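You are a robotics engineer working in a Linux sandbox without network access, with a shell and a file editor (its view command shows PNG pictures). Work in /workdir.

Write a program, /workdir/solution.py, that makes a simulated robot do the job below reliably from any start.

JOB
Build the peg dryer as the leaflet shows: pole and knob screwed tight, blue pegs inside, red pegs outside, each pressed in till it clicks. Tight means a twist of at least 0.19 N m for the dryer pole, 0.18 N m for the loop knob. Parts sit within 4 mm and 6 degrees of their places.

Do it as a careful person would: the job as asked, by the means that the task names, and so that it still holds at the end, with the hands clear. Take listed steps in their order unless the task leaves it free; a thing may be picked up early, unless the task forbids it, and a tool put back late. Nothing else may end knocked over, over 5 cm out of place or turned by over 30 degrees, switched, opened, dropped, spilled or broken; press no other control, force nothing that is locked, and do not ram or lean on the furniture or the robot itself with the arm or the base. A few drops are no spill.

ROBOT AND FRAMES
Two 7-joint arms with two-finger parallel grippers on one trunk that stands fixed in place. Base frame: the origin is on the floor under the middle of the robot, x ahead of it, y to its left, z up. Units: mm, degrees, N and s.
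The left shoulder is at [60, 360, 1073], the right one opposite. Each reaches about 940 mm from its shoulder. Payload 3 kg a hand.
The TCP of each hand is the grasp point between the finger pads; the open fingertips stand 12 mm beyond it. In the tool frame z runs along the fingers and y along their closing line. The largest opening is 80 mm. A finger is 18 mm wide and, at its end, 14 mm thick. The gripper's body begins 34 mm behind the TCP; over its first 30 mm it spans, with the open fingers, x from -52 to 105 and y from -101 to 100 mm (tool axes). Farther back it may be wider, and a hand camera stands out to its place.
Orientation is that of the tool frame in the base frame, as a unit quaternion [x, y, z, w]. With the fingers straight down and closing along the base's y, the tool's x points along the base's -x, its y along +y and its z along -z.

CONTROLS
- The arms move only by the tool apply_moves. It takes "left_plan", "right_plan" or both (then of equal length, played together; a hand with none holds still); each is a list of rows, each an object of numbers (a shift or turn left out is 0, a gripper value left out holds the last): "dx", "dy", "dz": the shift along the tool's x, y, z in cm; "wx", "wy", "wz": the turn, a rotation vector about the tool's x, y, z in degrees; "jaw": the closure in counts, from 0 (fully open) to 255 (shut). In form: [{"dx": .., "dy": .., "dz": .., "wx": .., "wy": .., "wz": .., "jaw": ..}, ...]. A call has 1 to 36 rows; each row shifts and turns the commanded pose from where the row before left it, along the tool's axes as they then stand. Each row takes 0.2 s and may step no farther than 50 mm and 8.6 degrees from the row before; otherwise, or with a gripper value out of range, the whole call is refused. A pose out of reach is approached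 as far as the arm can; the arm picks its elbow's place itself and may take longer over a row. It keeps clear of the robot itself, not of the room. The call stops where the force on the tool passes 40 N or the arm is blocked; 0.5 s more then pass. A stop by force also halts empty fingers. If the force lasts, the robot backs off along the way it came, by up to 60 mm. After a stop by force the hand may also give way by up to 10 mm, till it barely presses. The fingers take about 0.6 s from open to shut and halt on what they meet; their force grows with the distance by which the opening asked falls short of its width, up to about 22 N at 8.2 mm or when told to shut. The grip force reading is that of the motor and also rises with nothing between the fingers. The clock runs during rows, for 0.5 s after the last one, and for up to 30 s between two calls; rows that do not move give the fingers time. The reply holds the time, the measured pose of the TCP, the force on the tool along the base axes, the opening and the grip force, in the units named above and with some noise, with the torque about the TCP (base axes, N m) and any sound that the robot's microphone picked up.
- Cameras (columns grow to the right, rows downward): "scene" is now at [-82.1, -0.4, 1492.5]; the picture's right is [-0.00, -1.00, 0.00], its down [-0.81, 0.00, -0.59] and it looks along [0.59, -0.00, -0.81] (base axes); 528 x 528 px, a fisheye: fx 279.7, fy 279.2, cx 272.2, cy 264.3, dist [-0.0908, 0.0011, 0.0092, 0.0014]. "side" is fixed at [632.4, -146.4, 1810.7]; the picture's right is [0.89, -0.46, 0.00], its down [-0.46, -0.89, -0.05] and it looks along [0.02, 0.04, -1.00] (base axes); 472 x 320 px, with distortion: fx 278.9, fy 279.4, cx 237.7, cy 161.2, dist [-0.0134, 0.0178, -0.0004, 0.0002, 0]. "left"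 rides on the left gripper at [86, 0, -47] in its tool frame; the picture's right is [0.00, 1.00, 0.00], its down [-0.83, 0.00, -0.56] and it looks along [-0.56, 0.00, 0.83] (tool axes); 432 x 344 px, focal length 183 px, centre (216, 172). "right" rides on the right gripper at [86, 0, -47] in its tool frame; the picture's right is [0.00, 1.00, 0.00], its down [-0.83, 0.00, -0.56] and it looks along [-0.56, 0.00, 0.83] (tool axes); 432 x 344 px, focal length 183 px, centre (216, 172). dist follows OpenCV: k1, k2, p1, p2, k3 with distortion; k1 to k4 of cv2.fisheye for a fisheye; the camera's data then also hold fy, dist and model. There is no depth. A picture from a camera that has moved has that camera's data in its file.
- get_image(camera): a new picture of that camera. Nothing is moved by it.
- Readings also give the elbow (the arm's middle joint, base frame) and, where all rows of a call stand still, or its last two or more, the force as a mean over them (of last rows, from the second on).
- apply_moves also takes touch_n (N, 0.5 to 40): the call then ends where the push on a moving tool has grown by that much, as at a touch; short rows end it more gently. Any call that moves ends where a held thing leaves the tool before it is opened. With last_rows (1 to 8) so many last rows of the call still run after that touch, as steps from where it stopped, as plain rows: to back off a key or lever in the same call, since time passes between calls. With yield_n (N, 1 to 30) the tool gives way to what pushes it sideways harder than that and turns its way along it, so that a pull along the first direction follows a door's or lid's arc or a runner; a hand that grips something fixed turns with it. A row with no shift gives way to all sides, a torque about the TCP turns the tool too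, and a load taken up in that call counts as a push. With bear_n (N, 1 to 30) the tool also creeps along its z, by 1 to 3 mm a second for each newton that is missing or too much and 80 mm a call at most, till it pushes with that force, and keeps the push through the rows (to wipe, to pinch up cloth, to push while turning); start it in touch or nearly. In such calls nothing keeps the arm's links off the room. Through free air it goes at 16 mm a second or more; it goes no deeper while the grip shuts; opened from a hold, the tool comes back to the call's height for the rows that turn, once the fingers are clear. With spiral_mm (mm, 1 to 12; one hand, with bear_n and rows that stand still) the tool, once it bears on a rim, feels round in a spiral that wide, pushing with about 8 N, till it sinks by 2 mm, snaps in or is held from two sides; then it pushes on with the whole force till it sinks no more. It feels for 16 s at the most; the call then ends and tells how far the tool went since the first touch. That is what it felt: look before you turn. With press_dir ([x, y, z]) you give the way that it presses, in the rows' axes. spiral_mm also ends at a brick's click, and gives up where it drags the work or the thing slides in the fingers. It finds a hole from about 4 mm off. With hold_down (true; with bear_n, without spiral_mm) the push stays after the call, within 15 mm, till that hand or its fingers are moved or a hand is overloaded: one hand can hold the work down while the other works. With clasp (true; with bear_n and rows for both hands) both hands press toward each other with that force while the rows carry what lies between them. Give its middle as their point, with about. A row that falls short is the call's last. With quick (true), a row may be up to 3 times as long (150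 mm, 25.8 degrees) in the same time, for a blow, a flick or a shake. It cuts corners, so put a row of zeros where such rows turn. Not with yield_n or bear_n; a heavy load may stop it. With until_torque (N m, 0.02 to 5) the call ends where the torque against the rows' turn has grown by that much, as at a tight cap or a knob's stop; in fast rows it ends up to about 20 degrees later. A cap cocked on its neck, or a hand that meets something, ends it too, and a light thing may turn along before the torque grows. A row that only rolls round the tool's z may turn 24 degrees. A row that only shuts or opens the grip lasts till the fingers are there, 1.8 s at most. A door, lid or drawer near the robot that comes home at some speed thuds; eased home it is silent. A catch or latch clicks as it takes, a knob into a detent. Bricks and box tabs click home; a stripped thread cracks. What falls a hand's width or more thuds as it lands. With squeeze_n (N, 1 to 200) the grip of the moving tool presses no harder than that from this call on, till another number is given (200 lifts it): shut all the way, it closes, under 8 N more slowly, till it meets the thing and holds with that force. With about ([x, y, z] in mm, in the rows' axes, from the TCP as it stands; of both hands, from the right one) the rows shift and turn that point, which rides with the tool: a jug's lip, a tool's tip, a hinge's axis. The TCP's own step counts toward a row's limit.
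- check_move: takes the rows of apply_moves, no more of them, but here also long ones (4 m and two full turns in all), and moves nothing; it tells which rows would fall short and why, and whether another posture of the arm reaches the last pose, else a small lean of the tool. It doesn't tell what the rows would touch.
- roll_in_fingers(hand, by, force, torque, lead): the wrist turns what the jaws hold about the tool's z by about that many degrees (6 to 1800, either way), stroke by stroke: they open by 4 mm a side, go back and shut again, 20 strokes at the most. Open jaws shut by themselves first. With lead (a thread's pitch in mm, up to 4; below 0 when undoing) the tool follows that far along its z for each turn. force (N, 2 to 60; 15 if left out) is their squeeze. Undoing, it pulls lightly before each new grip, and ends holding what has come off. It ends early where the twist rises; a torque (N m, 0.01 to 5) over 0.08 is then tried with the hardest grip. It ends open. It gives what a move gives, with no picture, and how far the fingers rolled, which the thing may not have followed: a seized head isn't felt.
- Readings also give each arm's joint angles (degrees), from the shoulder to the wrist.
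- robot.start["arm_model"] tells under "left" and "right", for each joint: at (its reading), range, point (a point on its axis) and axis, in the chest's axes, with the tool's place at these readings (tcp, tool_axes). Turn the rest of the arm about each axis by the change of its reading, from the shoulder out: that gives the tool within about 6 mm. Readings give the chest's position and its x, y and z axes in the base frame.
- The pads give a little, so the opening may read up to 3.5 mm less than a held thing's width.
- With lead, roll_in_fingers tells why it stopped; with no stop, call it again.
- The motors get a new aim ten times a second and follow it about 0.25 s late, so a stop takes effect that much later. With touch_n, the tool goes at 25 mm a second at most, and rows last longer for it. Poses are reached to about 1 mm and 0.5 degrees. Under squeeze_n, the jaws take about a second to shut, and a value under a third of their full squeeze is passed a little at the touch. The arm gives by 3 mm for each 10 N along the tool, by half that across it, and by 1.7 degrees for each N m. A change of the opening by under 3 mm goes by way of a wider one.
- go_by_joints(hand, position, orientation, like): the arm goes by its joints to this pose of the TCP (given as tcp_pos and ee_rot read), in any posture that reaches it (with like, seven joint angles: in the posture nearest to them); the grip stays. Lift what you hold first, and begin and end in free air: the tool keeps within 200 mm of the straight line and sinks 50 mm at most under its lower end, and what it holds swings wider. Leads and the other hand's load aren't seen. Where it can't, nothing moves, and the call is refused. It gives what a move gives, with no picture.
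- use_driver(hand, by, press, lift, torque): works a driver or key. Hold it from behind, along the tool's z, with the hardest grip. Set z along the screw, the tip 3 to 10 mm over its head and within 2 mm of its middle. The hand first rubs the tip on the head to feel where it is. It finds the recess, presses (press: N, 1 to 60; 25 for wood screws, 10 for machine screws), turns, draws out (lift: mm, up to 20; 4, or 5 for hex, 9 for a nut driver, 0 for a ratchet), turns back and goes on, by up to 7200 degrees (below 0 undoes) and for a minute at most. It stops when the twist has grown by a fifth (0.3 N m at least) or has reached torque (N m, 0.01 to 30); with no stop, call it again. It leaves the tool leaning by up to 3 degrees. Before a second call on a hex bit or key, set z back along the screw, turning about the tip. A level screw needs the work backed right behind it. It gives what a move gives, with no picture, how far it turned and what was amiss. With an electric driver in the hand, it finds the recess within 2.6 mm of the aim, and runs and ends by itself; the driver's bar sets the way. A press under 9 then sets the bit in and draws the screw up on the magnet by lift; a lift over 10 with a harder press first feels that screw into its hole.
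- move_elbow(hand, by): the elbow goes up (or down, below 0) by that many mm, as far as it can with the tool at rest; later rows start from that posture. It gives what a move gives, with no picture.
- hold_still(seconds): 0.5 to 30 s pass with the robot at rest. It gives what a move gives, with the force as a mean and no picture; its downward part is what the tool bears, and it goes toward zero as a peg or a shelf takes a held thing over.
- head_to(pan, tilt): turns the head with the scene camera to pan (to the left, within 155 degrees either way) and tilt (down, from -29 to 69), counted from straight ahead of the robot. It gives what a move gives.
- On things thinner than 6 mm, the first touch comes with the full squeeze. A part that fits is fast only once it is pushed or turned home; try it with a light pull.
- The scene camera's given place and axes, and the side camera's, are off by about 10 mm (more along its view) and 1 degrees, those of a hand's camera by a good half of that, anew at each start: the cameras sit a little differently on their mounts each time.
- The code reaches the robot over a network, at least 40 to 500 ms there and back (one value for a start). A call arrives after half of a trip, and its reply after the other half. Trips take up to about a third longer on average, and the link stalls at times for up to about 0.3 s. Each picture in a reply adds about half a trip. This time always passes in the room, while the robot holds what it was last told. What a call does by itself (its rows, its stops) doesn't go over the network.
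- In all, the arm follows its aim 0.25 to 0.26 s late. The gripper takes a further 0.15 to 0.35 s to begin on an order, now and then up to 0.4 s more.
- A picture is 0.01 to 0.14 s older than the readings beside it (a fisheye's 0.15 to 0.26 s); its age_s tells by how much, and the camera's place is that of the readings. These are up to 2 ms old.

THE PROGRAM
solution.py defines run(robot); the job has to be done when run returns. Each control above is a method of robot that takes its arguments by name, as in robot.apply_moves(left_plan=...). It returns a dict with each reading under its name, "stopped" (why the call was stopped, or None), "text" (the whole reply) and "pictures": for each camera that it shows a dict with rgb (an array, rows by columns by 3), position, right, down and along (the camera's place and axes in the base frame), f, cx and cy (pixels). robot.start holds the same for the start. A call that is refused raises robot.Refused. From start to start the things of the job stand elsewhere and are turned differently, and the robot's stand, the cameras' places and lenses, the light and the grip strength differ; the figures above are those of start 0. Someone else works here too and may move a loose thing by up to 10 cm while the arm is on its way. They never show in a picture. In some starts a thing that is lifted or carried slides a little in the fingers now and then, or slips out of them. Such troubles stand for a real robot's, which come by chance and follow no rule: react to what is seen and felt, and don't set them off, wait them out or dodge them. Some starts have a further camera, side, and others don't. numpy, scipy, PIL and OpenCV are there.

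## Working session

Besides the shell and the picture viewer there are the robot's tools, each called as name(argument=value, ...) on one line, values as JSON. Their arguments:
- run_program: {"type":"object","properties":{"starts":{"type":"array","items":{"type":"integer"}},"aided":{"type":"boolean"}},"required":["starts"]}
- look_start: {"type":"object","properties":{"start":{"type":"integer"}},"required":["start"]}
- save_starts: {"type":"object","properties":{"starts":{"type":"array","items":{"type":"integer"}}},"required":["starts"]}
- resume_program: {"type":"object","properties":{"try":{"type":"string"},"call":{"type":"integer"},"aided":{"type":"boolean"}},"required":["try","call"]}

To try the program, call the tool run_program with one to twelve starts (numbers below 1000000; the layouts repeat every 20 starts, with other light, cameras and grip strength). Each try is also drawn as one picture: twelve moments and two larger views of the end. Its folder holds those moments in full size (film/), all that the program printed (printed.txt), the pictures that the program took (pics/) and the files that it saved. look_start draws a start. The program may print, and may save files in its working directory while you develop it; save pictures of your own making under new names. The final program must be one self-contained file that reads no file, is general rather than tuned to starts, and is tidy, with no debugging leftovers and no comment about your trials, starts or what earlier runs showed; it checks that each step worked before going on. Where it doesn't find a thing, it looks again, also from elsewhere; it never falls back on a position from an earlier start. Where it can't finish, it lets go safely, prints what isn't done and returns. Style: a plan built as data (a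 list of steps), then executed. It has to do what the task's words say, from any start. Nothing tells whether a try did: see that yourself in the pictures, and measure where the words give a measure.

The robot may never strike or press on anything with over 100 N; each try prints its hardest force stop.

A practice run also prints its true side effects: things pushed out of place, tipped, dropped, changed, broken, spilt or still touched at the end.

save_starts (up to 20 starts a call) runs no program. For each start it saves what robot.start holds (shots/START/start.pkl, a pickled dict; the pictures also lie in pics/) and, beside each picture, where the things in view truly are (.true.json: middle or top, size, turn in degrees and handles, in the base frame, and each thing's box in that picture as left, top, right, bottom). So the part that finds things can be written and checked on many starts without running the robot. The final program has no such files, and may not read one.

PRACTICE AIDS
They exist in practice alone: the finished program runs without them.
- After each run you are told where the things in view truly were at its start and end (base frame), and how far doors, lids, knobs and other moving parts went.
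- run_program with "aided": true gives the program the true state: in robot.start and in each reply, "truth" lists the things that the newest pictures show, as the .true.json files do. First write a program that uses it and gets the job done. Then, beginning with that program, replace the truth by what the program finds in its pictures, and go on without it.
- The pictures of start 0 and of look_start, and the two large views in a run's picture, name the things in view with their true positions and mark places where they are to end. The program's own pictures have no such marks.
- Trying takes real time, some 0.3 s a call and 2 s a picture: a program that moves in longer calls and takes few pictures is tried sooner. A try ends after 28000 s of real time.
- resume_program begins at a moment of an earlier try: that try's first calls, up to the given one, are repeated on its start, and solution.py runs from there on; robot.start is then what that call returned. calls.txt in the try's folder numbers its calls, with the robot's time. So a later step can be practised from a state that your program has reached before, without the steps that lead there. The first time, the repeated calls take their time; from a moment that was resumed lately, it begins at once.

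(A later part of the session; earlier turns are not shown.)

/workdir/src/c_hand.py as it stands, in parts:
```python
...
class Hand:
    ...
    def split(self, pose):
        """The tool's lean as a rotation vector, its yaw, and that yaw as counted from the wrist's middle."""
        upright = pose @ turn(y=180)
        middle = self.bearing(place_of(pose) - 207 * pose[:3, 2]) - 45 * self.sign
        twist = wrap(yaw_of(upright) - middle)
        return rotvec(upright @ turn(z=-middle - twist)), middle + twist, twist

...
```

```bash
cd /workdir; cat > /tmp/cmp.py <<'E'
import re
def rd(fs):
    d={}
    for f in fs:
        for l in open(f):
            p=l.split()
            if 'rank' not in p: continue
            i=p.index('rank'); d[tuple(p[:4])]=(p[i+1],p[i+2])
    return d
a=rd(['dev/bench_before.txt']); b=rd(['/tmp/b0.txt','/tmp/b1.txt'])
print(len(a),len(b))
for k in b:
    if a.get(k,('?',))[0]!=b[k][0]: print(k,a.get(k),b[k])
E
python3 /tmp/cmp.py; diff -r src src_v8
```

```text
267 112
('026_start29', '188', 'arm', 'close') ('None', '0.00') ('21', '0.50')
('026_start30', '162', 'arm', 'close') ('0', '0.46') ('1', '0.46')
('024_start19', '255', 'arm', 'wide') ('0', '0.97') ('1', '0.97')
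diff -r src/b_vision.py src_v8/b_vision.py
241,242c241
<     usual = np.median(list(support.values()))
<     if usual < 0.55:
---
>     if np.median(list(support.values())) < 0.55:
244c243
<     return table.used[2], [body for body in bodies if support[body] < 0.7 * usual]
---
>     return table.used[2], [body for body in bodies if support[body] < 0.45]
284,285c283
<                         guess = body.copy(moves[best] @ body.pose)
<                         guesses.append((scores[best] * min(1, view.shows(guess, others) / 0.6), guess, period))
---
>                         guesses.append((scores[best], body.copy(moves[best] @ body.pose), period))
diff -r src/c_hand.py src_v8/c_hand.py
9,11d8
< # Where the left hand waits while the right one works; mirrored for the right.
< PARKING = np.array([470, 400])
< 
72c69
<         """What the arm has to spare at the pose: mm of stretch or towards the parked hand, or degrees of a joint."""
---
>         """What the arm has to spare at the pose: mm of stretch, or degrees of a wrist joint."""
74,75c71
<         apart = min(norm(pose[:2, 3] - back * pose[:2, 2] - PARKING * [1, -self.sign]) for back in (0, 207))
<         return min(STRETCH - norm(forearm), norm(forearm) - 300, apart - 230, WRIST_TURN - abs(self.twist(pose)),
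---
>         return min(STRETCH - norm(forearm), norm(forearm) - 300, WRIST_TURN - abs(self.twist(pose)),
diff -r src/e_bench.py src_v8/e_bench.py
79c79
<         return shift(*PARKING * [1, hand.sign], self.table + 300) @ down(0)
---
>         return shift(470, 400 * hand.sign, self.table + 300) @ down(0)
136c136
<         """Adds the parts of a kind that wait upright and apart, in holders or on the table, to the known ones."""
---
>         """Adds the parts of a kind that wait upright in their holders or on the table to the known ones."""
141c141
<             if self.missing(kind) and score > 0.6 and body.clearance(self.loose) > 6:
---
>             if self.missing(kind) and score > 0.6 and not overlaps(body, self.loose):
diff -r src/f_job.py src_v8/f_job.py
425,426c425
<         with contextlib.suppress(Trouble):
<             path.back(40 if hand.slack(hand.aim @ shift(z=-40)) > 0 else 0, 5).run(touch_n=8)
---
>         path.back(40 if hand.slack(hand.aim @ shift(z=-40)) > 0 else 0, 5).run(touch_n=8)
```

```bash
cd /workdir; cat src/f_job.py
```

```text
# ----------------------------------------------------------------------------------------
# The job

STANDOFF = 60
HOVER = 25
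STROKE = 285

# The torques at which three strokes in turn have to end for a part to count as tight, in N m.
TORQUES = (0.28, 0.25, 0.25)

# Sideways tries, along and across the camera's direction, where a part catches on the way in.
NUDGES = [(0, 0), (0.9, 0), (-0.9, 0), (0, 0.8), (0, -0.8), (1.8, 0), (-1.8, 0), (1, 1.2), (-1, -1.2), (1, -1.2),
          (-1, 1.2), (2.7, 0), (-2.7, 0), (0, 1.8), (0, -1.8)]

# Where a held part may be let go: what that costs, the part's pose, entry and play as for a seat, how far the
# hand may lean there, and, if it is not a seat, the pose in which the part then settles.
Place = namedtuple("Place", "cost pose entry play lean settled", defaults=[None])

# A grip on the dryer's axis: the TCP's height on the part, the width there, the hand's lean and the turn to be made.
Grip = namedtuple("Grip", "height width lean sweep", defaults=[0, 0])
HANDLES = {"knob": Grip(18, 30), "pole": Grip(197, 7.4), "foot": Grip(36, 9.6)}


class Job(Bench):

    # Choosing grasps and places

    def room_for_foot(self, spots):
        """How near the foot's middle would be to other things at each spot.  What lies on the foot goes along."""
        things = [body for body in self.loose + self.fixtures if body.kind != "foot" and not self.on_foot(body)]
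        points = np.vstack([body.points[:, :2] for body in things])
        return np.array([norm(points - spot, axis=1).min() for spot in spots])

    def choose_spot(self):
        """A free place for the foot where both arms reach all round the dryer."""
        spots = WORK_SPOT + grid(np.arange(0, 60, 5), steps(80, 5))[:, :2]
        crowding = np.maximum(0, 96 - self.room_for_foot(spots))
        self.spot = spots[np.argmin(norm(spots - WORK_SPOT, axis=1) + 10 * crowding)]

    def spot_away_from(self, part):
        """A place for the dryer, far from the part, to which a hand can carry it in a straight line."""
        start = self.built["foot"].middle[:2]
        needed = np.minimum([79] * 9 + [86], self.room_for_foot([start]) + np.arange(10) - 3)
        spots = [spot for spot in WORK_SPOT + grid(np.arange(-20, 160, 20), steps(180, 20))[:, :2]
                 if min(norm(spot - hand.shoulder[:2]) for hand in self.hands.values()) < 770
                 and norm(spot - self.spot) > 30 and all(self.room_for_foot(np.linspace(start, spot, 10)) > needed)]
        if not spots:
            raise Trouble("the %s can't be gripped where it lies" % part.kind)
        return max(spots, key=lambda spot: min(280, norm(spot - part.middle[:2])) - norm(spot - start) / 4)

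    def seat_places(self, seat, hand, hold):
        """The turns that the part may have in its seat.  A screw should leave the wrist room for its first turn."""
        kind, pose = KINDS[seat.kind], self.seat_pose(seat)
        poses = [pose @ spin for spin in spins(kind.period)]
        costs = [(WRIST_TURN - hand.twist(pose @ inv(hold))) / 5 if seat.pitch else 0 for pose in poses]
        return [Place(cost, pose, seat.entry, seat.play, kind.lean) for cost, pose in zip(costs, poses)]

    def free_spots(self, part):
        """Roomy spots for either hand, with their costs: where the parts were laid out, or beside the board there."""
        corners = np.array([home.middle[:2] for home in self.homes])
        (near, right), (far, left) = corners.min(0), corners.max(0)
        across = [*np.arange(right, left + 25, 35), right - 135, left + 135]
        spots = grid(np.arange(near + 10, far, 35), across, [self.table])[:, :3]
        points = np.vstack([body.points[::3, :2] for body in self.bodies if body is not part])
        rooms = np.array([min(norm(points - xy, axis=1).min(), norm(xy - self.spot) - 110) for xy in spots[:, :2]])
        costs = 1 + np.maximum(0, 70 - rooms) / 2 + 1000 * (rooms < 25)
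        found = []
        for hand in self.hands.values():
            reach = np.abs(norm(spots[:, :2] - hand.shoulder[:2], axis=1) - 640) / 8
            found += sorted(zip(costs + reach, spots), key=lambda option: option[0])[:10]
        return found

    def clutters_at_home(self, without=None):
        """The clutter for each hand as it will be with the dryer on its spot."""
        way = shift(*(self.spot - self.built["foot"].middle[:2])) if self.astray() else np.eye(4)
        bodies = [body for body in self.loose + self.fixtures if body is not without]
        bodies += [body.copy(way @ body.pose) for body in self.built.values()]
        return [Clutter(hand, bodies, self.table) for hand in self.hands.values()]

    def resting_places(self, part, hold, stage, spots):
        """Where the part may be laid down in a rest of that stage, or without a stage, just as it is held.
        It is brought to 10 mm above these, since the fingers may reach lower than it does."""
        kind, places = KINDS[part.kind], []
        if stage == 0 and part.kind != "pole" and kind.stand:
            entry = RACK_HEIGHT - kind.stand - 10 if "peg" in part.kind else 10
            places = [Place(0, shift(z=10) @ home.pose @ spin, entry, 15, MOST_LEAN, home.pose)
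                      for home in self.vacant_homes(part.kind, part) for spin in spins(kind.period)]
        as_held = grounded(part.kind, down(0) @ hold)
        for slant, released, settled in [(0, as_held, as_held)] if stage is None else attitudes(part.kind, hold, stage):
            for cost, spot in spots:
                places += [Place(cost + slant, shift(z=10) @ frame @ released, 5, 25, MOST_LEAN, frame @ settled)
                           for frame in (shift(*spot) @ spin for spin in spins(30))]
        return places

    def taking(self, clutter, part, grasp):
        tool = part.pose @ grasp.approach
        cost = clutter.cost([tool @ shift(z=-back) for back in (0, STANDOFF / 2, STANDOFF)], grasp.opening)
        cost += sum(100 for snag in self.snags if separation(tool, snag) < 50)
        if cost < np.inf and not np.allclose(grasp.pose, grasp.approach):
            return cost if part.copy(shift(z=3) @ tool @ inv(grasp.pose)).clearance(clutter.bodies) > 0 else np.inf
        return cost

    def best_place(self, clutter, part, grasp, places, yaw, onward=None, margin=1.5):
        """The cost of the best of the places for a part held in that grasp, and that place.
        With onward, a clutter for each hand, one of them must be able to take the part up again from there."""
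        def extra(place):
            tool = place.pose @ grasp.pose
            laid = place.settled is not None and part.copy(place.settled)
            if laid and place.cost and laid.clearance(clutter.bodies) < 8:
                return np.inf
            tools = [tool, shift(z=place.entry + HOVER) @ tool, tool @ shift(z=-STANDOFF)]
            cost = clutter.cost(tools, opening_for(grasp.width), margin)
            if onward and cost < np.inf:
                options = [(30 * (other.hand is not self.user), (other, laid, again))
                           for other in onward for again in grasps(laid, True)]
                cost += cheapest(options, lambda option: self.taking(*option), 10)[0]
            return cost

        options = [(place.cost + abs(clutter.hand.yaw(place.pose @ grasp.pose) - yaw) / 25, place)
                   for place in places if lean_of(place.pose @ grasp.pose) < place.lean]
        return cheapest(options, extra, 20 if onward else 0)

    def best_grasp(self, hand, part, places, onward=None):
        """The best grasp with which that hand can take the part to one of the places, which depend on the hold."""
        clutter = self.clutter(hand, part)

        def extra(grasp):
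            cost, yaw = self.taking(clutter, part, grasp), hand.yaw(part.pose @ grasp.approach)
            if cost < np.inf:
                cost += self.best_place(clutter, part, grasp, places(inv(grasp.pose)), yaw, onward)[0]
            return cost

        options = [(grasp.cost + abs(hand.yaw(part.pose @ grasp.approach) - hand.yaw(hand.aim)) / 25, grasp)
                   for grasp in grasps(part)]
        return cheapest(options, extra, 40 if onward else 0)[1]

    def plan(self, parts, seat):
        """A hand, a part and a grasp that take the part to the seat, or else to where it lies better; or None."""
        for hand, part in itertools.product(self.both_hands(), parts):
            grasp = self.best_grasp(hand, part, lambda hold: self.seat_places(seat, hand, hold))
            if grasp:
                return hand, part, grasp
        for part in parts:
            spots, onward = self.free_spots(part), self.clutters_at_home(part)
            stages = range(KINDS[part.kind].rests[rest_of(part)[0]].stage + 1)
            for stage, hand in itertools.product(stages, self.both_hands()):
                grasp = self.best_grasp(hand, part, lambda hold: self.resting_places(part, hold, stage, spots), onward)
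                if grasp:
                    return hand, part, grasp
        return None

    def place_for_load(self, places, onward=None):
        hand = self.hand
        held = hand.grasp._replace(pose=inv(hand.hold))
        return self.best_place(self.clutter(), hand.load, held, places, hand.yaw(hand.aim), onward, -1.5)[1]

    # Handling the parts

    def reach_in(self, goal, what):
        """Moves the open fingers round a part, feeling for anything in the way."""
        hand = self.hand
        if hand.path().to(goal @ shift(z=-5), pace=5).to(goal, pace=2.5).rest(1).run(touch_n=5):
            if norm(place_of(hand.pose) - place_of(goal)) > 4:
                self.snags.append(goal)
                raise Trouble("the fingers met something on the way to the " + what)
            hand.path().back(1, 1).rest(1).run()

    def lift_for(self, part):
        """How far the part must rise to be free of its holder or seat."""
        others = [body for body in self.bodies if body is not part]
        rises = (rise for rise in range(10, 91, 10) if part.copy(shift(z=rise) @ part.pose).clearance(others, 8) > 6)
        return next(rises, 10)

    def pick(self, part, grasp):
        hand = self.hand
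        for reach in (15, 6):
            self.travel(part.pose @ grasp.approach @ shift(z=-STANDOFF), grasp.opening)
            if self.locate(part, hand.look(), reach) < 3:
                break
        self.reach_in(part.pose @ grasp.approach, part.kind)
        self.locate(part, hand.look(), 6)
        off = inv(hand.pose) @ part.pose @ grasp.approach
        if norm(place_of(off)[:2]) > 2.5:
            hand.path().to(hand.aim @ shift(*place_of(off)[:2]), pace=3).rest(1).run(touch_n=5)
            off = inv(hand.pose) @ part.pose @ grasp.approach
        start, lift = hand.aim, self.lift_for(part)
        self.loose.remove(part)
        hand.load, hand.grasp = part, grasp
        hand.hold = hand.gripped = shift(off[0, 3], 0, off[2, 3]) @ turn(y=rotvec(off)[1]) @ inv(grasp.pose)
        hand.path().jaw(0).up(6, 3).up(lift - 6, 12).run()
        if not hand.holds(grasp.width):
            hand.load = None
            hand.path().to(start, pace=5).run(touch_n=4)
            raise Trouble("the fingers missed the %s" % part.kind)

    def let_go(self, width):
        self.hand.load = None
        self.hand.path().jaw(opening_for(width)).back(STANDOFF, 15).rest(2).run()

    def lower(self, place):
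        """Lowers the held part into the place by touch, trying a little aside where it catches."""
        hand, height = self.hand, place.entry + 2
        tool = place.pose @ inv(hand.hold)
        ahead = turn(z=hand.yaw(tool))[:3, :2]
        for nudge in NUDGES:
            goal = shift(*(ahead @ nudge)) @ tool
            path = hand.path().to(shift(z=height + 2) @ goal, pace=5).rest(1)
            if not path.to(shift(z=-place.play - 10) @ goal, pace=3).run(touch_n=5):
                raise Trouble("the %s met nothing at its place" % hand.load.kind)
            height = hand.pose[2, 3] - tool[2, 3]
            if height < place.play:
                return
            if height > place.entry + 8:
                break
        raise Trouble("the %s does not go into its place" % hand.load.kind)

    def set_down(self):
        """Lays the held part down where it can best be taken up again."""
        hand, part = self.hand, self.hand.load
        spots, onward = self.free_spots(part), self.clutters_at_home()
        for stage, again in [(0, onward), (1, onward), (2, onward), (0, None), (None, None)]:
            place = self.place_for_load(self.resting_places(part, hand.hold, stage, spots), again)
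            if place:
                break
        else:
            raise Trouble("there is no place to lay the %s down" % part.kind)
        self.travel(shift(z=place.entry + HOVER) @ place.pose @ inv(hand.hold))
        self.check_load(hand.look())
        self.lower(place)
        self.let_go(hand.grasp.width)
        _, found = self.inspect(part.kind, part.copy(place.settled).middle)
        if found:
            self.loose.append(found)

    def sits_in(self, part, seat):
        """Whether a loose part has already got into the seat; a peg may still stand proud."""
        off = inv(self.seat_pose(seat)) @ part.pose
        return (norm(off[:2, 3]) < 4 and -4 < off[2, 3] < seat.play + 13 * ("peg" in seat.kind) and tilt_of(off) < 10
                and (seat.kind != "arm" or abs(yaw_of(off)) < 10))

    def fetch(self, seat):
        """Gets a part into the fingers of a hand, held so that it can go into the seat.  Strays are taken first.
        One that lies badly is laid down better, and the dryer is carried aside if it is in the way.
        Returns False if a part turns out to be in the seat already."""
        for _ in range(8):
            if self.hand.load:
                if self.place_for_load(self.seat_places(seat, self.hand, self.hand.hold)):
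                    return True
                self.set_down()
                self.centre_dryer()
            if self.missing(seat.kind):
                self.take_stock(seat.kind)
            if not seat.onto:
                self.choose_spot()
            parts = sorted((part for part in self.loose if part.kind == seat.kind),
                           key=lambda part: norm(place_of(part.pose) - place_of(self.seat_pose(seat))))
            if parts and self.sits_in(parts[0], seat):
                self.loose.remove(parts[0])
                self.built[seat.name] = parts[0]
                return False
            strays = [part for part in parts if all(norm(part.middle - home.middle) > 20 for home in self.homes)]
            plan = self.plan(strays, seat) or self.plan(parts, seat)
            if plan:
                self.take_over(plan[0])
                self.pick(plan[1], plan[2])
            elif parts and self.built and not self.astray():
                self.carry_dryer(self.spot_away_from(parts[0]))
            else:
                raise Trouble("no %s is to be seen where it can be gripped" % seat.kind)
        raise Trouble("the %s can't be gripped so that it goes in" % seat.kind)

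    def bring(self, seat):
        """Carries the held part to just above its seat, looking at both.  Returns the place to lower it into."""
        hand = self.hand
        for looks in range(5):
            place = self.place_for_load(self.seat_places(seat, hand, hand.hold))
            if not place:
                raise Trouble("there is no way to bring the %s to its place" % seat.name)
            above = shift(z=seat.entry + HOVER) @ place.pose @ inv(hand.hold)
            off = inv(hand.aim) @ above
            if looks and norm(place_of(off)) < 3 and norm(rotvec(off)) < 3:
                return place
            self.travel(above)
            view = hand.look()
            if not self.check_load(view):
                raise Trouble("the %s is not properly in the fingers" % seat.kind)
            if seat.onto:
                self.track_dryer([view])
        raise Trouble("the %s does not keep still" % seat.kind)

    def click(self, name):
        for force in (12, 14):
            if not self.hand.heard_click():
                self.hand.path().up(-9, 1).run(touch_n=force)
        if self.hand.heard_click():
            self.fast.add(name)

    def press_home(self, seat):
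        """Presses on the head of a peg that has not been heard to click."""
        hand, peg = self.hand, self.built[seat.name]
        clutter, head = self.clutter(without=peg), self.seat_pose(seat) @ shift(z=peg.shape.height + 12)
        options = [(pitch + abs(hand.twist(head @ spin @ down(0))) / 25, head @ spin @ down(0, pitch))
                   for spin in spins(0) for pitch in (0, 15)]
        tool = cheapest(options, lambda tool: clutter.cost([tool, shift(z=40) @ tool], 0))[1]
        if tool is None:
            raise Trouble("there is no way to press on the " + seat.name)
        self.travel(shift(z=40) @ tool, 0)
        hand.path().to(shift(z=-4) @ tool, pace=3).run(touch_n=4)
        self.click(seat.name)
        peg.pose = self.seat_pose(seat)
        hand.path().up(STANDOFF, 15).jaw(40).run()

    def start_thread(self, seat):
        """Gives the held part a first turn about its own axis, and tries with a light pull whether it holds."""
        hand = self.hand
        hand.path().swing(hand.load.middle, min(265, hand.twist(hand.aim) + 145), 7.5, seat.pitch).run()
        rest = hand.aim
        if not hand.path().up(5, 0.8).run(touch_n=3):
            raise Trouble("the thread of the %s did not take" % seat.name)
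        hand.path().to(rest, pace=2).run()

    def check_seated(self, seat, play):
        """Looks whether the part sits as deep as it should.  One that does not is counted as astray."""
        if self.measure_height(seat, play) >= play:
            del self.built[seat.name]
            raise Trouble("the %s does not sit in its place" % seat.name)

    def install(self, name):
        seat = SEATS[name]
        if name not in self.built and self.fetch(seat):
            hand, part = self.hand, self.hand.load
            self.lower(self.bring(seat))
            if "peg" in seat.kind:
                self.click(name)
            if seat.pitch:
                self.start_thread(seat)
            pose = self.seat_pose(seat)
            part.pose = pose @ shift(z=max(0, part.pose[2, 3] - pose[2, 3]) if seat.pitch else 0)
            self.built[name] = part
            self.let_go(hand.grasp.width)
        if "peg" in seat.kind and name not in self.fast:
            self.press_home(seat)
        self.check_seated(seat, seat.play + 2 if seat.pitch else 3)

    # Turning the screwed parts

    def axis(self, name):
        return shift(*self.built.get("pole", self.built["foot"]).middle[:2], self.built[name].pose[2, 3])

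    def close_in(self, name, grip):
        """Brings the open fingers round the dryer's axis, placed so that the hand can make the grip's turn.
        Returns the tool's pose relative to the part's axis."""
        hand, clutter, axis = self.hand, self.clutter(), self.axis(name)

        def extra(tool):
            turned = [axis @ turn(z=-angle) @ tool for angle in np.linspace(0, grip.sweep, grip.sweep // 15 + 1)]
            if any(abs(hand.twist(a) - hand.twist(b)) > 90 for a, b in zip(turned, turned[1:])):
                return np.inf
            backs = [turned[end] @ shift(z=-STANDOFF) for end in (0, -1)]
            return clutter.cost(turned + backs, opening_for(grip.width), 0)

        tools = [spin @ shift(z=grip.height) @ down(0, grip.lean) for spin in spins(5)]
        options = [(abs(hand.twist(axis @ tool) + 60 * hand.sign - grip.sweep / 2) / 20, tool) for tool in tools]
        tool = cheapest(options, extra)[1]
        if tool is None:
            raise Trouble("there is no way to get a grip on the " + name)
        self.travel(axis @ tool @ shift(z=-STANDOFF), opening_for(grip.width))
        self.track_dryer([hand.look()])
        self.reach_in(self.axis(name) @ tool, name)
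        return tool

    def clasp(self, name, grip, tool, press):
        """Centres the open fingers on the part, shuts them and presses down by that many mm."""
        hand = self.hand
        self.track_dryer([hand.look()])
        hand.path().to(self.axis(name) @ tool, pace=3).jaw(0).up(-press, 1).run()
        if not hand.holds(grip.width):
            raise Trouble("the fingers missed the " + name)

    def screw_down(self, name, grip):
        """Turns a part whose thread has taken, stroke by stroke, until it resists."""
        hand, seat, part = self.hand, SEATS[name], self.built[name]
        tool, feed = self.close_in(name, grip), seat.pitch * STROKE / 360
        for _ in range(int(seat.play / feed) + 2):
            self.clasp(name, grip, tool, 0.5)
            resists = hand.path().roll(STROKE, seat.pitch).run(until_torque=0.08)
            height = part.pose[2, 3] - self.seat_pose(seat)[2, 3]
            part.pose = shift(z=-min(feed, height)) @ part.pose
            if resists and height < 2 + feed:
                break
            turned = hand.twist(self.axis(name) @ tool) - hand.twist(hand.aim)
            hand.path().jaw(opening_for(grip.width)).roll(-turned).to(self.axis(name) @ tool).run()
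        self.let_go(grip.width)
        part.pose = self.seat_pose(seat)
        height = self.measure_height(seat, 4)
        if 4 <= height < np.inf:
            part.pose = shift(z=height) @ part.pose
            raise Trouble("the %s still stands proud" % name)

    def tighten(self, name, grip):
        """Turns a part slowly until the torque has ended three strokes, each with a new grip."""
        hand, tool, stops = self.hand, self.close_in(name, grip), 0
        for _ in range(14):
            self.clasp(name, grip, tool, 1.5)
            axis, yaw = place_of(self.axis(name)), hand.yaw(hand.aim)
            stops += hand.path().swing(axis, grip.sweep, 2.5).run(until_torque=TORQUES[stops])
            if stops == len(TORQUES):
                self.fast.add(name)
                return self.let_go(grip.width)
            hand.path().jaw(opening_for(grip.width)).swing(axis, hand.yaw(hand.aim) - yaw, 7).up(1.5, 2).run()
        raise Trouble("the %s does not get tight" % name)

    # After a trouble

    def back_off(self):
        """Up and away from whatever the hand was at.  A part that does not come along is left where it is."""
        hand = self.hand
        if hand.load:
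            start = hand.aim
            if hand.slack(shift(z=20) @ start) < 0 or not hand.path().up(self.lift_for(hand.load), 3).run(touch_n=14):
                return
            hand.load = None
            hand.path().to(start, pace=2).run()
        path = hand.path().jaw(min(80, hand.width + 14))
        with contextlib.suppress(Trouble):
            path.back(40 if hand.slack(hand.aim @ shift(z=-40)) > 0 else 0, 5).run(touch_n=8)

    def carry_dryer(self, spot):
        """Carries what is built to the spot, just clear of the table, with the hand that reaches best."""
        foot = self.built["foot"]
        ends = np.array([spot, foot.middle[:2]])
        self.take_over(min(self.hands.values(), key=lambda hand: norm(ends - hand.shoulder[:2], axis=1).max()))
        self.study()
        hand, name = self.hand, next(name for name in HANDLES if name in self.built)
        self.clasp(name, HANDLES[name], self.close_in(name, HANDLES[name]), 0)
        start, way = place_of(hand.pose), spot - foot.middle[:2]
        hand.path().up(9, 2).rest(2).run()
        hand.path().to(shift(*way) @ hand.aim, pace=5).run(touch_n=6)
        hand.path().up(-12, 1.5).run(touch_n=8)
        self.shift_dryer(place_of(hand.pose) - start)
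        self.let_go(HANDLES[name].width)
        self.study()

    def astray(self):
        return "foot" in self.built and norm(self.built["foot"].middle[:2] - self.spot) > 25

    def centre_dryer(self):
        if self.astray():
            if self.room_for_foot([self.spot])[0] < 79:
                self.choose_spot()
            self.carry_dryer(self.spot)

    def recover(self, afresh):
        """Gets ready to try a step again.  With afresh, a held part is laid down, to be gripped anew."""
        self.mishap = np.r_[place_of(self.hand.pose)[:2], self.table + 10]
        self.back_off()
        if self.hand.load and (afresh or self.astray() or self.hand is not self.user):
            self.set_down()
        if self.built and not self.astray():
            self.take_over(self.user)
            self.study()

    def empty_hand(self):
        if self.hand.load:
            self.set_down()


# ----------------------------------------------------------------------------------------
# The plan

Step = namedtuple("Step", "title hand action details", defaults=[{}])
PLAN = [
    Step("move the hands aside", "left", Job.clear_the_view),
    Step("find the parts on the left", "left", Job.survey,
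         dict(kinds=("hub", "disc", "arm", "knob"), marks=("hub", "disc"))),
    Step("find the parts on the right", "right", Job.survey,
         dict(kinds=("foot", "dish", "blue peg", "red peg", "pole"), marks=("blue peg", "red peg"))),
    Step("look for parts that are still missing", "right", Job.find_the_rest),
    Step("stand the foot within reach", "right", Job.install, dict(name="foot")),
    Step("lay the dish on the foot", "right", Job.install, dict(name="dish")),
    Step("start the pole on its thread", "right", Job.install, dict(name="pole")),
    Step("screw the pole down", "right", Job.screw_down, dict(name="pole", grip=Grip(170, 12, 0, STROKE))),
    Step("tighten the pole", "right", Job.tighten, dict(name="pole", grip=Grip(138, 36, 60, 45))),
    Step("measure the pole", "left", Job.study),
    Step("put the hub on", "left", Job.install, dict(name="hub")),
    *[Step("put %s in" % name, "left", Job.install, dict(name=name)) for name in ARMS],
    Step("lay the disc on", "left", Job.install, dict(name="disc")),
    Step("start the knob on its thread", "left", Job.install, dict(name="knob")),
    Step("screw the knob down", "left", Job.screw_down, dict(name="knob", grip=Grip(17, 30, 0, STROKE))),
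    Step("tighten the knob", "left", Job.tighten, dict(name="knob", grip=Grip(16, 30, 0, 85))),
    Step("measure the arms", "right", Job.study),
    *[Step("press in the " + name, "right", Job.install, dict(name=name)) for name in SEATS if "peg" in name],
    Step("take the hands away", "right", Job.park),
]
ATTEMPTS = 10


def attempt(job, robot, step):
    """Does a step, trying again after a trouble.  Returns whether it got done."""
    job.user = job.hands[step.hand]
    for count in range(ATTEMPTS):
        try:
            if count:
                job.recover(afresh=count % 2 == 0)
            job.centre_dryer()
            job.take_over(job.user)
            step.action(job, **step.details)
            return True
        except (Trouble, robot.Refused) as trouble:
            print("%s: %s" % (step.title, trouble))
    return False


def run(robot):
    job = Job(robot)
    for index, step in enumerate(PLAN):
        if not attempt(job, robot, step):
            for action in (job.back_off, job.empty_hand, job.park):
                with contextlib.suppress(Trouble, robot.Refused):
                    action()
            print("Not done:", "; ".join(left.title for left in PLAN[index:]))
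            return
        print("done:", step.title)
```

```bash
cd /workdir; cat src/e_bench.py
```

```text
# ----------------------------------------------------------------------------------------
# What is on the table

TABLE_HEIGHT = 750
BOARD = 9
RACK_HEIGHT = 62
WORK_SPOT = np.array([660, -30])

# Wide views, in sets, for the left hand and mirrored for the right: x, y, height above the table, yaw.
OVERVIEWS = [[(540, 170, 280, 0), (540, 340, 280, 0)], [(620, 90, 260, 25), (620, 400, 260, -25)],
             [(600, -20, 290, 0), (680, 250, 280, 0)]]

# Views of one point: the wrist's turn, the hand's pitch, the camera's distance and its shift sideways.
FOR_THE_CAMERA = [(-125, 0, 160, 0), (-45, 25, 180, 50), (-45, -22, 180, -50), (40, 15, 150, 0), (40, 0, 230, 70),
                  (130, 0, 160, 0)]
ALL_ROUND = [(-90, 0, 190, 0), (0, 10, 190, 0), (100, 0, 190, 0)]
CLOSE_UP = [(-110, 0, 160, 0), (-45, 5, 160, 0), (20, 15, 160, 0), (100, 0, 160, 0)]


def viewpoint(target, yaw, pitch, distance):
    """The tool pose from which the camera looks straight at the target."""
    return shift(*target) @ down(yaw, pitch) @ shift(*-place_of(CAMERA @ shift(z=distance)))


class Bench:
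    """The hands, what is known of the table, and the looking that keeps it up to date.  hand is the one at work
    and user the one that the step is meant for.  The parts are loose, in a hand or built; fast names those that
    are screwed tight or have clicked.  Homes are the places where the parts were laid out, and fixtures the
    holders there.  Snags are the tool poses on the way to which the fingers met something unknown, and mishap
    is the point of the table over which the last trouble came."""

    def __init__(self, robot):
        self.hands = {side: Hand(robot, side) for side in ("left", "right")}
        self.hand = self.user = None
        self.table, self.tables, self.spot = TABLE_HEIGHT, {}, WORK_SPOT
        self.loose, self.fixtures, self.homes, self.built, self.fast = [], [], [], {}, set()
        self.snags, self.mishap = [], None

    @property
    def bodies(self):
        return self.loose + self.fixtures + list(self.built.values())

    def both_hands(self):
        return sorted(self.hands.values(), key=lambda hand: hand is not self.user)

    def missing(self, kind):
        return KINDS[kind].count - sum(body.kind == kind for body in self.bodies)

    def vacant_homes(self, kind, without=None):
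        return [home for home in self.homes if KINDS[home.kind] is KINDS[kind] and all(
            part is without or norm(part.middle - home.middle) > 20 for part in self.loose)]

    def seat_pose(self, seat):
        """Where the part is to end, upright.  The hub is turned so that the arms will suit the right hand."""
        if not seat.onto:
            return shift(*self.spot, self.table)
        mouth = self.built[seat.onto].pose @ seat.mouth
        yaw = self.hands["right"].bearing(place_of(mouth)) - 56 if seat.kind == "hub" else yaw_of(mouth)
        return shift(*place_of(mouth)) @ turn(z=yaw) @ shift(z=-seat.depth)

    # Getting about

    def clutter(self, hand=None, without=None):
        table = min(self.table, without.points[:, 2].min()) if without else self.table
        return Clutter(hand or self.hand, [body for body in self.bodies if body is not without], table)

    def travel(self, goal, width=None):
        hand = self.hand
        hand.raise_elbow()
        route, brisk = Route(self.clutter(), goal, max(hand.width, width or 0)), 30 if hand.load else 45
        for finder, margin, pace in ((route.plain, 15, brisk), (route.plain, 6, 20), (route.winding, 7, 12)):
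            way = finder(margin)
            if way:
                hand.path().to(*way, pace=pace, width=width).rest(2).run()
                return
        raise Trouble("there is no clear way")

    def parking(self, hand):
        return shift(*PARKING * [1, hand.sign], self.table + 300) @ down(0)

    def clear_the_view(self):
        for hand in self.hands.values():
            goal = self.parking(hand)
            hand.path().up(max(0, goal[2, 3] - hand.aim[2, 3]), 40).to(goal, width=80).run()

    def park(self):
        self.travel(self.parking(self.hand))

    def take_over(self, hand):
        """Parks the other hand.  Each arm has its own idea of the table's height."""
        if self.hand is not hand:
            if self.hand:
                self.park()
            self.hand = hand
            self.raise_table(self.tables.get(hand.side, self.table) - self.table, self.bodies + self.homes)

    def raise_table(self, rise, bodies):
        self.table += rise
        for body in bodies:
            body.pose = shift(z=rise) @ body.pose

    def photograph(self, stations):
        """Pictures from the stations.  Each is a list of poses, of which the first free one is taken, if any."""
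        hand, clutter, views = self.hand, self.clutter(), []
        for poses in stations:
            for pose in poses:
                if hand.slack(pose) > 3 and clutter.gap(pose, 80) > 20:
                    self.travel(pose, None if hand.load else 80)
                    views.append(hand.look())
                    break
        return views

    def look_round(self, target, stations):
        bearing, sign = self.hand.bearing(target), self.hand.sign
        return self.photograph(
            [[viewpoint(target, bearing - sign * (45 + twist), pitch, distance + more) @ shift(y=aside)
              for more in range(0, 160, 30)] for twist, pitch, distance, aside in stations])

    def outlooks(self):
        """Yields one set of pictures of the table after another, each from other places."""
        sign = self.hand.sign
        for stations in OVERVIEWS:
            yield self.photograph([[shift(x, y * sign, self.table + height + more) @ down(yaw * sign, 8)
                                    for more in (0, 50)] for x, y, height, yaw in stations])
            if stations is OVERVIEWS[0] and "foot" in self.built:
                yield self.look_round(self.built["foot"].middle, ALL_ROUND)

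    # Finding the parts

    def spots(self, level, near=None, reach=150):
        spots = [np.array([x, y, level]) for x in range(540, 961, TILE) for y in range(-600, 601, TILE)]
        return [spot for spot in spots if norm((spot - self.hand.shoulder)[:2]) < 900
                and (near is None or norm((spot - near)[:2]) < reach)]

    def find(self, views, kind):
        """Adds the parts of a kind that wait upright and apart, in holders or on the table, to the known ones."""
        rests, others = [(grounded(kind, UPRIGHT), min(SHAPES[kind].period, 180))], self.bodies
        if "peg" in kind:
            others.append(Body("rack", shift(750, 0, self.table), Shape([box(500, 1300, (0, RACK_HEIGHT))])))
        for score, body in search(views, kind, rests, self.spots(self.table + KINDS[kind].stand), others):
            if self.missing(kind) and score > 0.6 and body.clearance(self.loose) > 6:
                if kind == "arm":
                    self.tell_ends(views, body)
                self.loose.append(body)

    def tell_ends(self, views, arm):
        """An arm's outline is nearly the same either way round; its holes tell which way it lies."""
        rivals = [arm.copy(), arm.copy(about(shift(*arm.middle), turn(z=180)) @ arm.pose)]
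        rows = grid(steps(3, 1), steps(3, 1), wz=steps(2, 1))
        scores = [sum(Freedom([rival.copy()], shift(*arm.middle), [10] * 6).scan([view], self.bodies, rows, 1, False)
                      for view in views) for rival in rivals]
        arm.pose = rivals[int(np.argmax(scores))].pose

    def survey(self, kinds, marks):
        """Finds this hand's parts, then adjusts its camera on them, looking mainly at the marks."""
        self.loose = [part for part in self.loose if part.kind not in kinds]
        for views in self.outlooks():
            for kind in filter(self.missing, kinds):
                self.find(views, kind)
            if not any(map(self.missing, kinds)):
                break
        parts = [part for part in self.loose if part.kind in kinds]
        if sum(map(self.missing, kinds)) > 2 or all(map(self.missing, marks)):
            raise Trouble("too few of the parts are to be seen")
        self.place_fixtures()
        target = np.mean([part.middle + [0, 0, part.shape.height / 2] for part in parts if part.kind in marks], 0)
        rise, doubtful = fit_mount(views + self.look_round(target, FOR_THE_CAMERA), parts, self.bodies)
        self.raise_table(rise, [body for body in self.bodies if body not in parts])
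        self.tables[self.hand.side] = self.table
        self.loose = [part for part in self.loose if part not in doubtful]
        self.place_fixtures()

    def place_fixtures(self):
        """The pegs wait in a rack, the arms on two rails and the pole on a stand."""
        self.homes, self.fixtures = [part.copy() for part in self.loose], []
        heads, arms, poles = ([part for part in self.loose if word in part.kind] for word in ("peg", "arm", "pole"))
        if heads:
            centre, (length, width), yaw = cv2.minAreaRect(np.float32([part.middle[:2] for part in heads]))
            rack = Shape([box(length + 44, width + 44, (0, RACK_HEIGHT))])
            self.fixtures.append(Body("rack", shift(*centre, self.table) @ turn(z=yaw), rack))
        if arms:
            rows = [(arm, moved(inv(arm.pose), np.array([place_of(other.pose) for other in arms]))) for arm in arms]
            abreast = [(arm, row[np.abs(row[:, 0]) < 8, 1]) for arm, row in rows]
            first, across = max(abreast, key=lambda row: len(row[1]))
            rails = [Block((x - 4, x + 4), (across.min() - 18, across.max() + 18), (0, 19.5)) for x in (15, 105)]
            rails.append(Block((19, 101), (across.mean() - 7, across.mean() + 7), (0, 4)))
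            frame = shift(*place_of(first.pose)[:2], self.table) @ turn(z=yaw_of(first.pose))
            self.fixtures.append(Body("rails", frame, Shape(rails)))
        for pole in poles:
            stand = Shape([box(52, 52, (0, 7.5)), Rod(5, (8, 24))])
            self.fixtures.append(Body("stand", shift(*pole.middle[:2], self.table), stand))

    def guesses(self, views, kind, near=None, reach=75):
        """Where the pictures may show a stray part, lying in any way on the table or on top of something,
        or back in a home or a seat.  Returns scores and bodies, best first."""
        others, period = self.bodies, SHAPES[kind].period
        rests = [(grounded(kind, rest.turned), period if tilt_of(rest.turned) % 180 < 1 else 360)
                 for rest in KINDS[kind].rests]
        spots = self.spots(self.table, near, reach)
        ledges = [body.points for body in others if body.kind in ("rack", "rails", "foot", "hub", "arm")]
        tops = [{round(np.median(points[points[:, 2] > points[:, 2].mean(), 2]) - self.table, -1) for points in ledges
                 if norm((points - spot)[:, :2], axis=1).min() < 45} for spot in spots]
        spots += [spot + [0, 0, top] for spot, levels in zip(spots, tops) for top in levels]
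        found = search(views, kind, rests, spots, others)
        seats = [seat for seat in SEATS.values()
                 if seat.kind == kind and seat.onto in self.built and seat.name not in self.built]
        rows = grid(steps(3, 1.5), steps(3, 1.5), np.arange(0, 13, 1.5), wz=steps(90 * (90 <= period <= 180), 10))
        for pose in [home.pose for home in self.vacant_homes(kind)] + [self.seat_pose(seat) for seat in seats]:
            body = Body(kind, pose)
            showing, share = best_views(views, body, others)
            if share > 0.2 and (near is None or norm(body.middle - near) < reach):
                found.append((Freedom([body], pose, [20, 20, 20, 1, 1, 200]).scan(showing, others, rows, 1.5), body))
        return sorted(found, key=lambda item: -item[0])

    def identify(self, views, kind, near):
        """Measures a stray part in close pictures.  Returns how well they bear it out, and the part, if they do."""
        others, results = self.bodies, [(0.6, None)]
        for _, guess in self.guesses(views, kind, near)[:8]:
            for level in (True, False):
                quality, body = polish(views, guess, others, level)
                sunk = self.table - body.points[:, 2].min()
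                if sunk < BOARD + 2 and not overlaps(body, [other for other in others if other.kind == kind]):
                    results.append((quality + 0.04 * level, body))
        return max(results, key=lambda result: result[0])

    def inspect(self, kind, point):
        views = self.look_round(point, CLOSE_UP)
        return self.identify(views, kind, point) if views else (0, None)

    def leads(self, kind):
        """Yields the points where a stray part may be: that of the last mishap, then those that wide pictures
        suggest, if need be the other hand's too."""
        if self.mishap is not None:
            yield self.mishap
        for hand in self.both_hands():
            self.take_over(hand)
            for views in filter(None, self.outlooks()):
                points = []
                for score, guess in self.guesses(views, kind):
                    if score > 0.45 and all(norm(guess.middle - point) > 45 for point in points):
                        points.append(guess.middle)
                yield from points[:3]

    def take_stock(self, kind):
        """Looks for the parts of a kind that are unaccounted for.  The edges of known parts may feign one
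        next to them, so a faint find there counts only if nothing better turns up."""
        faint = [(0, None)]
        for point in self.leads(kind):
            quality, part = self.inspect(kind, point)
            alike = [body for body in self.bodies if body.shape.colour == SHAPES[kind].colour]
            if part and quality < 0.82 and part.clearance(alike) < 10:
                faint.append((quality, part))
            elif part:
                self.loose.append(part)
            if not self.missing(kind):
                return
        _, part = max(faint, key=lambda find: find[0])
        if part and not overlaps(part, self.loose):
            self.loose.append(part)

    def find_the_rest(self):
        for kind in filter(self.missing, KINDS):
            self.take_stock(kind)

    def locate(self, part, view, reach):
        """Measures a loose part anew and returns how far it is from where it was thought to be."""
        others, home, results = self.bodies, part.pose, []
        turning = part.shape.period > 0 or tilt_of(home) > 10
        for span, bonus in ((0, 0.05), (reach, 0)):
            part.pose = home
            freedom = Freedom([part], shift(*part.middle), [5, 5, 0.2, 0, 0, 5 * turning])
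            freedom.scan([view], others, grid(steps(span, 1.5), steps(span, 1.5), wz=steps(span * turning, 1.5)), 1.5)
            support = fit([view], [part], [freedom], others)[part]
            plain, coloured = (freedom.scan([view], others, grid(), 1.5, by_colour) for by_colour in (False, True))
            results.append((support + max(plain - 0.15, coloured) + bonus, part.pose))
        quality, part.pose = max(results, key=lambda result: result[0])
        if quality < 1:
            self.loose.remove(part)
            raise Trouble("the %s is no longer where it was" % part.kind)
        return norm(place_of(part.pose) - place_of(home))

    # Watching the dryer and the part in the fingers

    def track_dryer(self, views, rise=0.05):
        """Measures all that is built so far.  Hub and arms have play until the knob is tight.
        Foot, dish and arms start from their seats each time, so that errors don't add up while they are hidden."""
        built, others = self.built, self.bodies
        everything, axis = list(built.values()), built.get("pole", built["foot"]).middle
        base, bottom = built.get("dish", built["foot"]), [b for b in everything if b.kind in ("foot", "dish")]
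        for body in bottom:
            body.pose = shift(*(axis - body.middle)[:2]) @ body.pose
        whole = Freedom(everything, built["foot"].pose, [1.5, 1.5, rise, 0, 0, 0])
        showing, share = best_views(views, base, others)
        if share > 0.15 and whole.scan(showing, others, grid(steps(9, 1.5), steps(9, 1.5)), 1.5, judges=[base]) < 0.35:
            self.refind_dryer(views, base)
        freedoms, give = [whole], 0.15 if "knob" in self.fast else 1
        freedoms += [Freedom([body], body.pose, [0.5, 0.5, 0.2, 0, 0, 0]) for body in bottom]
        if "hub" in built:
            crown = [body for body in everything if body.kind not in ("foot", "dish", "pole")]
            judges = [body for body in crown if body.kind in ("hub", "arm")]
            cross = Freedom(crown, shift(*built["hub"].middle), [0.3, 0.3, 0.1, 2 * give, 2 * give, 6])
            cross.scan(views, others, grid(wz=steps(45, 0.75)), 1.5, judges=judges)
            freedoms.append(cross)
        freedoms += [self.track_arm(name, views, give) for name in ARMS if name in built]
        freedoms += [Freedom([b], b.pose, [0.3, 0.3, 0.5, 0.5, 0.5, 0]) for b in everything if b.kind == "disc"]
        fit(views, [b for b in everything if b.kind != "knob" and "peg" not in b.kind], freedoms, others)
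        self.table += whole.used[2]

    def track_arm(self, name, views, give):
        """Finds roughly how an arm hangs in its socket, and returns the freedom that is left to it and its pegs."""
        arm, socket = self.built[name], self.built["hub"].pose @ SEATS[name].mouth
        riders = [arm] + [peg for other, peg in self.built.items() if SEATS[other].onto == name]
        back = socket @ shift(z=-SEATS[name].depth) @ inv(arm.pose)
        for body in riders:
            body.pose = back @ body.pose
        freedom = Freedom(riders, socket, [0.3, 0.3, 0.2, 1.5 * give, 3 * give, 1.5])
        freedom.scan(views, self.bodies, grid(wy=steps(8 * give, 1), wz=steps(3, 1)), 1, False, [arm])
        return freedom

    def refind_dryer(self, views, base):
        spots = self.spots(base.pose[2, 3], base.middle)
        found = search(views, base.kind, [(UPRIGHT, 0)], spots, self.loose + self.fixtures)
        if not found or found[0][0] < 0.4:
            raise Trouble("the dryer is not to be seen")
        self.shift_dryer(found[0][1].middle - base.middle)
        raise Trouble("the dryer has moved")

    def on_foot(self, body):
        return "foot" in self.built and norm((body.middle - self.built["foot"].middle)[:2]) < 70

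    def shift_dryer(self, way):
        for body in [*filter(self.on_foot, self.loose), *self.built.values()]:
            body.pose = shift(*way[:2]) @ body.pose

    def study(self):
        """Measures the dryer from several sides, with the hand that is to work on it."""
        top = max(body.points[:, 2].max() for body in self.built.values())
        views = self.look_round([*self.built["foot"].middle[:2], max(top - 50, self.table + 20)], ALL_ROUND)
        if not views:
            raise Trouble("the dryer can't be looked at")
        for _ in range(2):
            self.track_dryer(views, rise=1 if len(views) > 1 else 0.05)

    def height_in(self, seat, views):
        """How far above its seat the pictures show a built part; infinite if they don't show it."""
        part = self.built[seat.name]
        others, results = [other for other in self.bodies if other is not part], []
        seated = shift(z=self.seat_pose(seat)[2, 3] - part.pose[2, 3]) @ part.pose
        views, rows = best_views(views, part.copy(seated), others)[0], grid(z=np.arange(-2, 14, 0.5))
        for angle in range(0, 180, 10) if seat.kind == "knob" else [0]:
            freedom = Freedom([part.copy(seated @ turn(z=angle))], seated, [1, 1, 5, 1, 1, 1])
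            results.append((freedom.scan(views, others, rows, 0.8, False), freedom.used[2], angle))
        score, height, angle = max(results)
        part.pose = part.pose @ turn(z=angle)
        return height if score > 0.45 else np.inf

    def measure_height(self, seat, play):
        """How far above its seat a built part is.  Unless it shows within the play, it is looked at from all sides."""
        for stations in (None, ALL_ROUND):
            views = self.look_round(self.built[seat.name].middle, stations) if stations else [self.hand.look()]
            if views:
                self.track_dryer(views)
                height = 0 if seat.name in self.fast else self.height_in(seat, views)
                if height < play:
                    break
        return height

    def check_load(self, view):
        """Measures the part in the fingers, which may have slid in them.  Returns whether it shows well."""
        hand, part, others, results = self.hand, view.load, self.bodies, []
        if not hand.holds(hand.grasp.width):
            if hand.width <= SHUT:
                hand.load = None
                raise Trouble("the %s is no longer in the fingers" % part.kind)
            return False
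        cases = [(False, [0.4, 0.3, 0.4, 0.5, 0.7, 0.5], grid()),
                 (True, [1.5, 0.4, 4, 1, 4, 1], grid(x=steps(10, 1), z=steps(12, 1), wy=steps(15, 1.5)))]
        for slid, spread, rows in cases:
            part.pose = view.tool @ hand.gripped
            freedom = Freedom([part], view.tool, spread)
            freedom.scan([view], others, rows, 0.8, False)
            support = fit([view], [part], [freedom], others)[part]
            score = freedom.scan([view], others, grid(), 0.8, False)
            results.append((support + score - 0.1 * slid, support, slid, inv(view.tool) @ part.pose))
        _, support, slid, hold = max(results, key=lambda result: result[0])
        if support > 0.35:
            hand.hold, hand.gripped = hold, hold if slid else hand.gripped
        part.pose = view.tool @ hand.hold
        return support > 0.35
```

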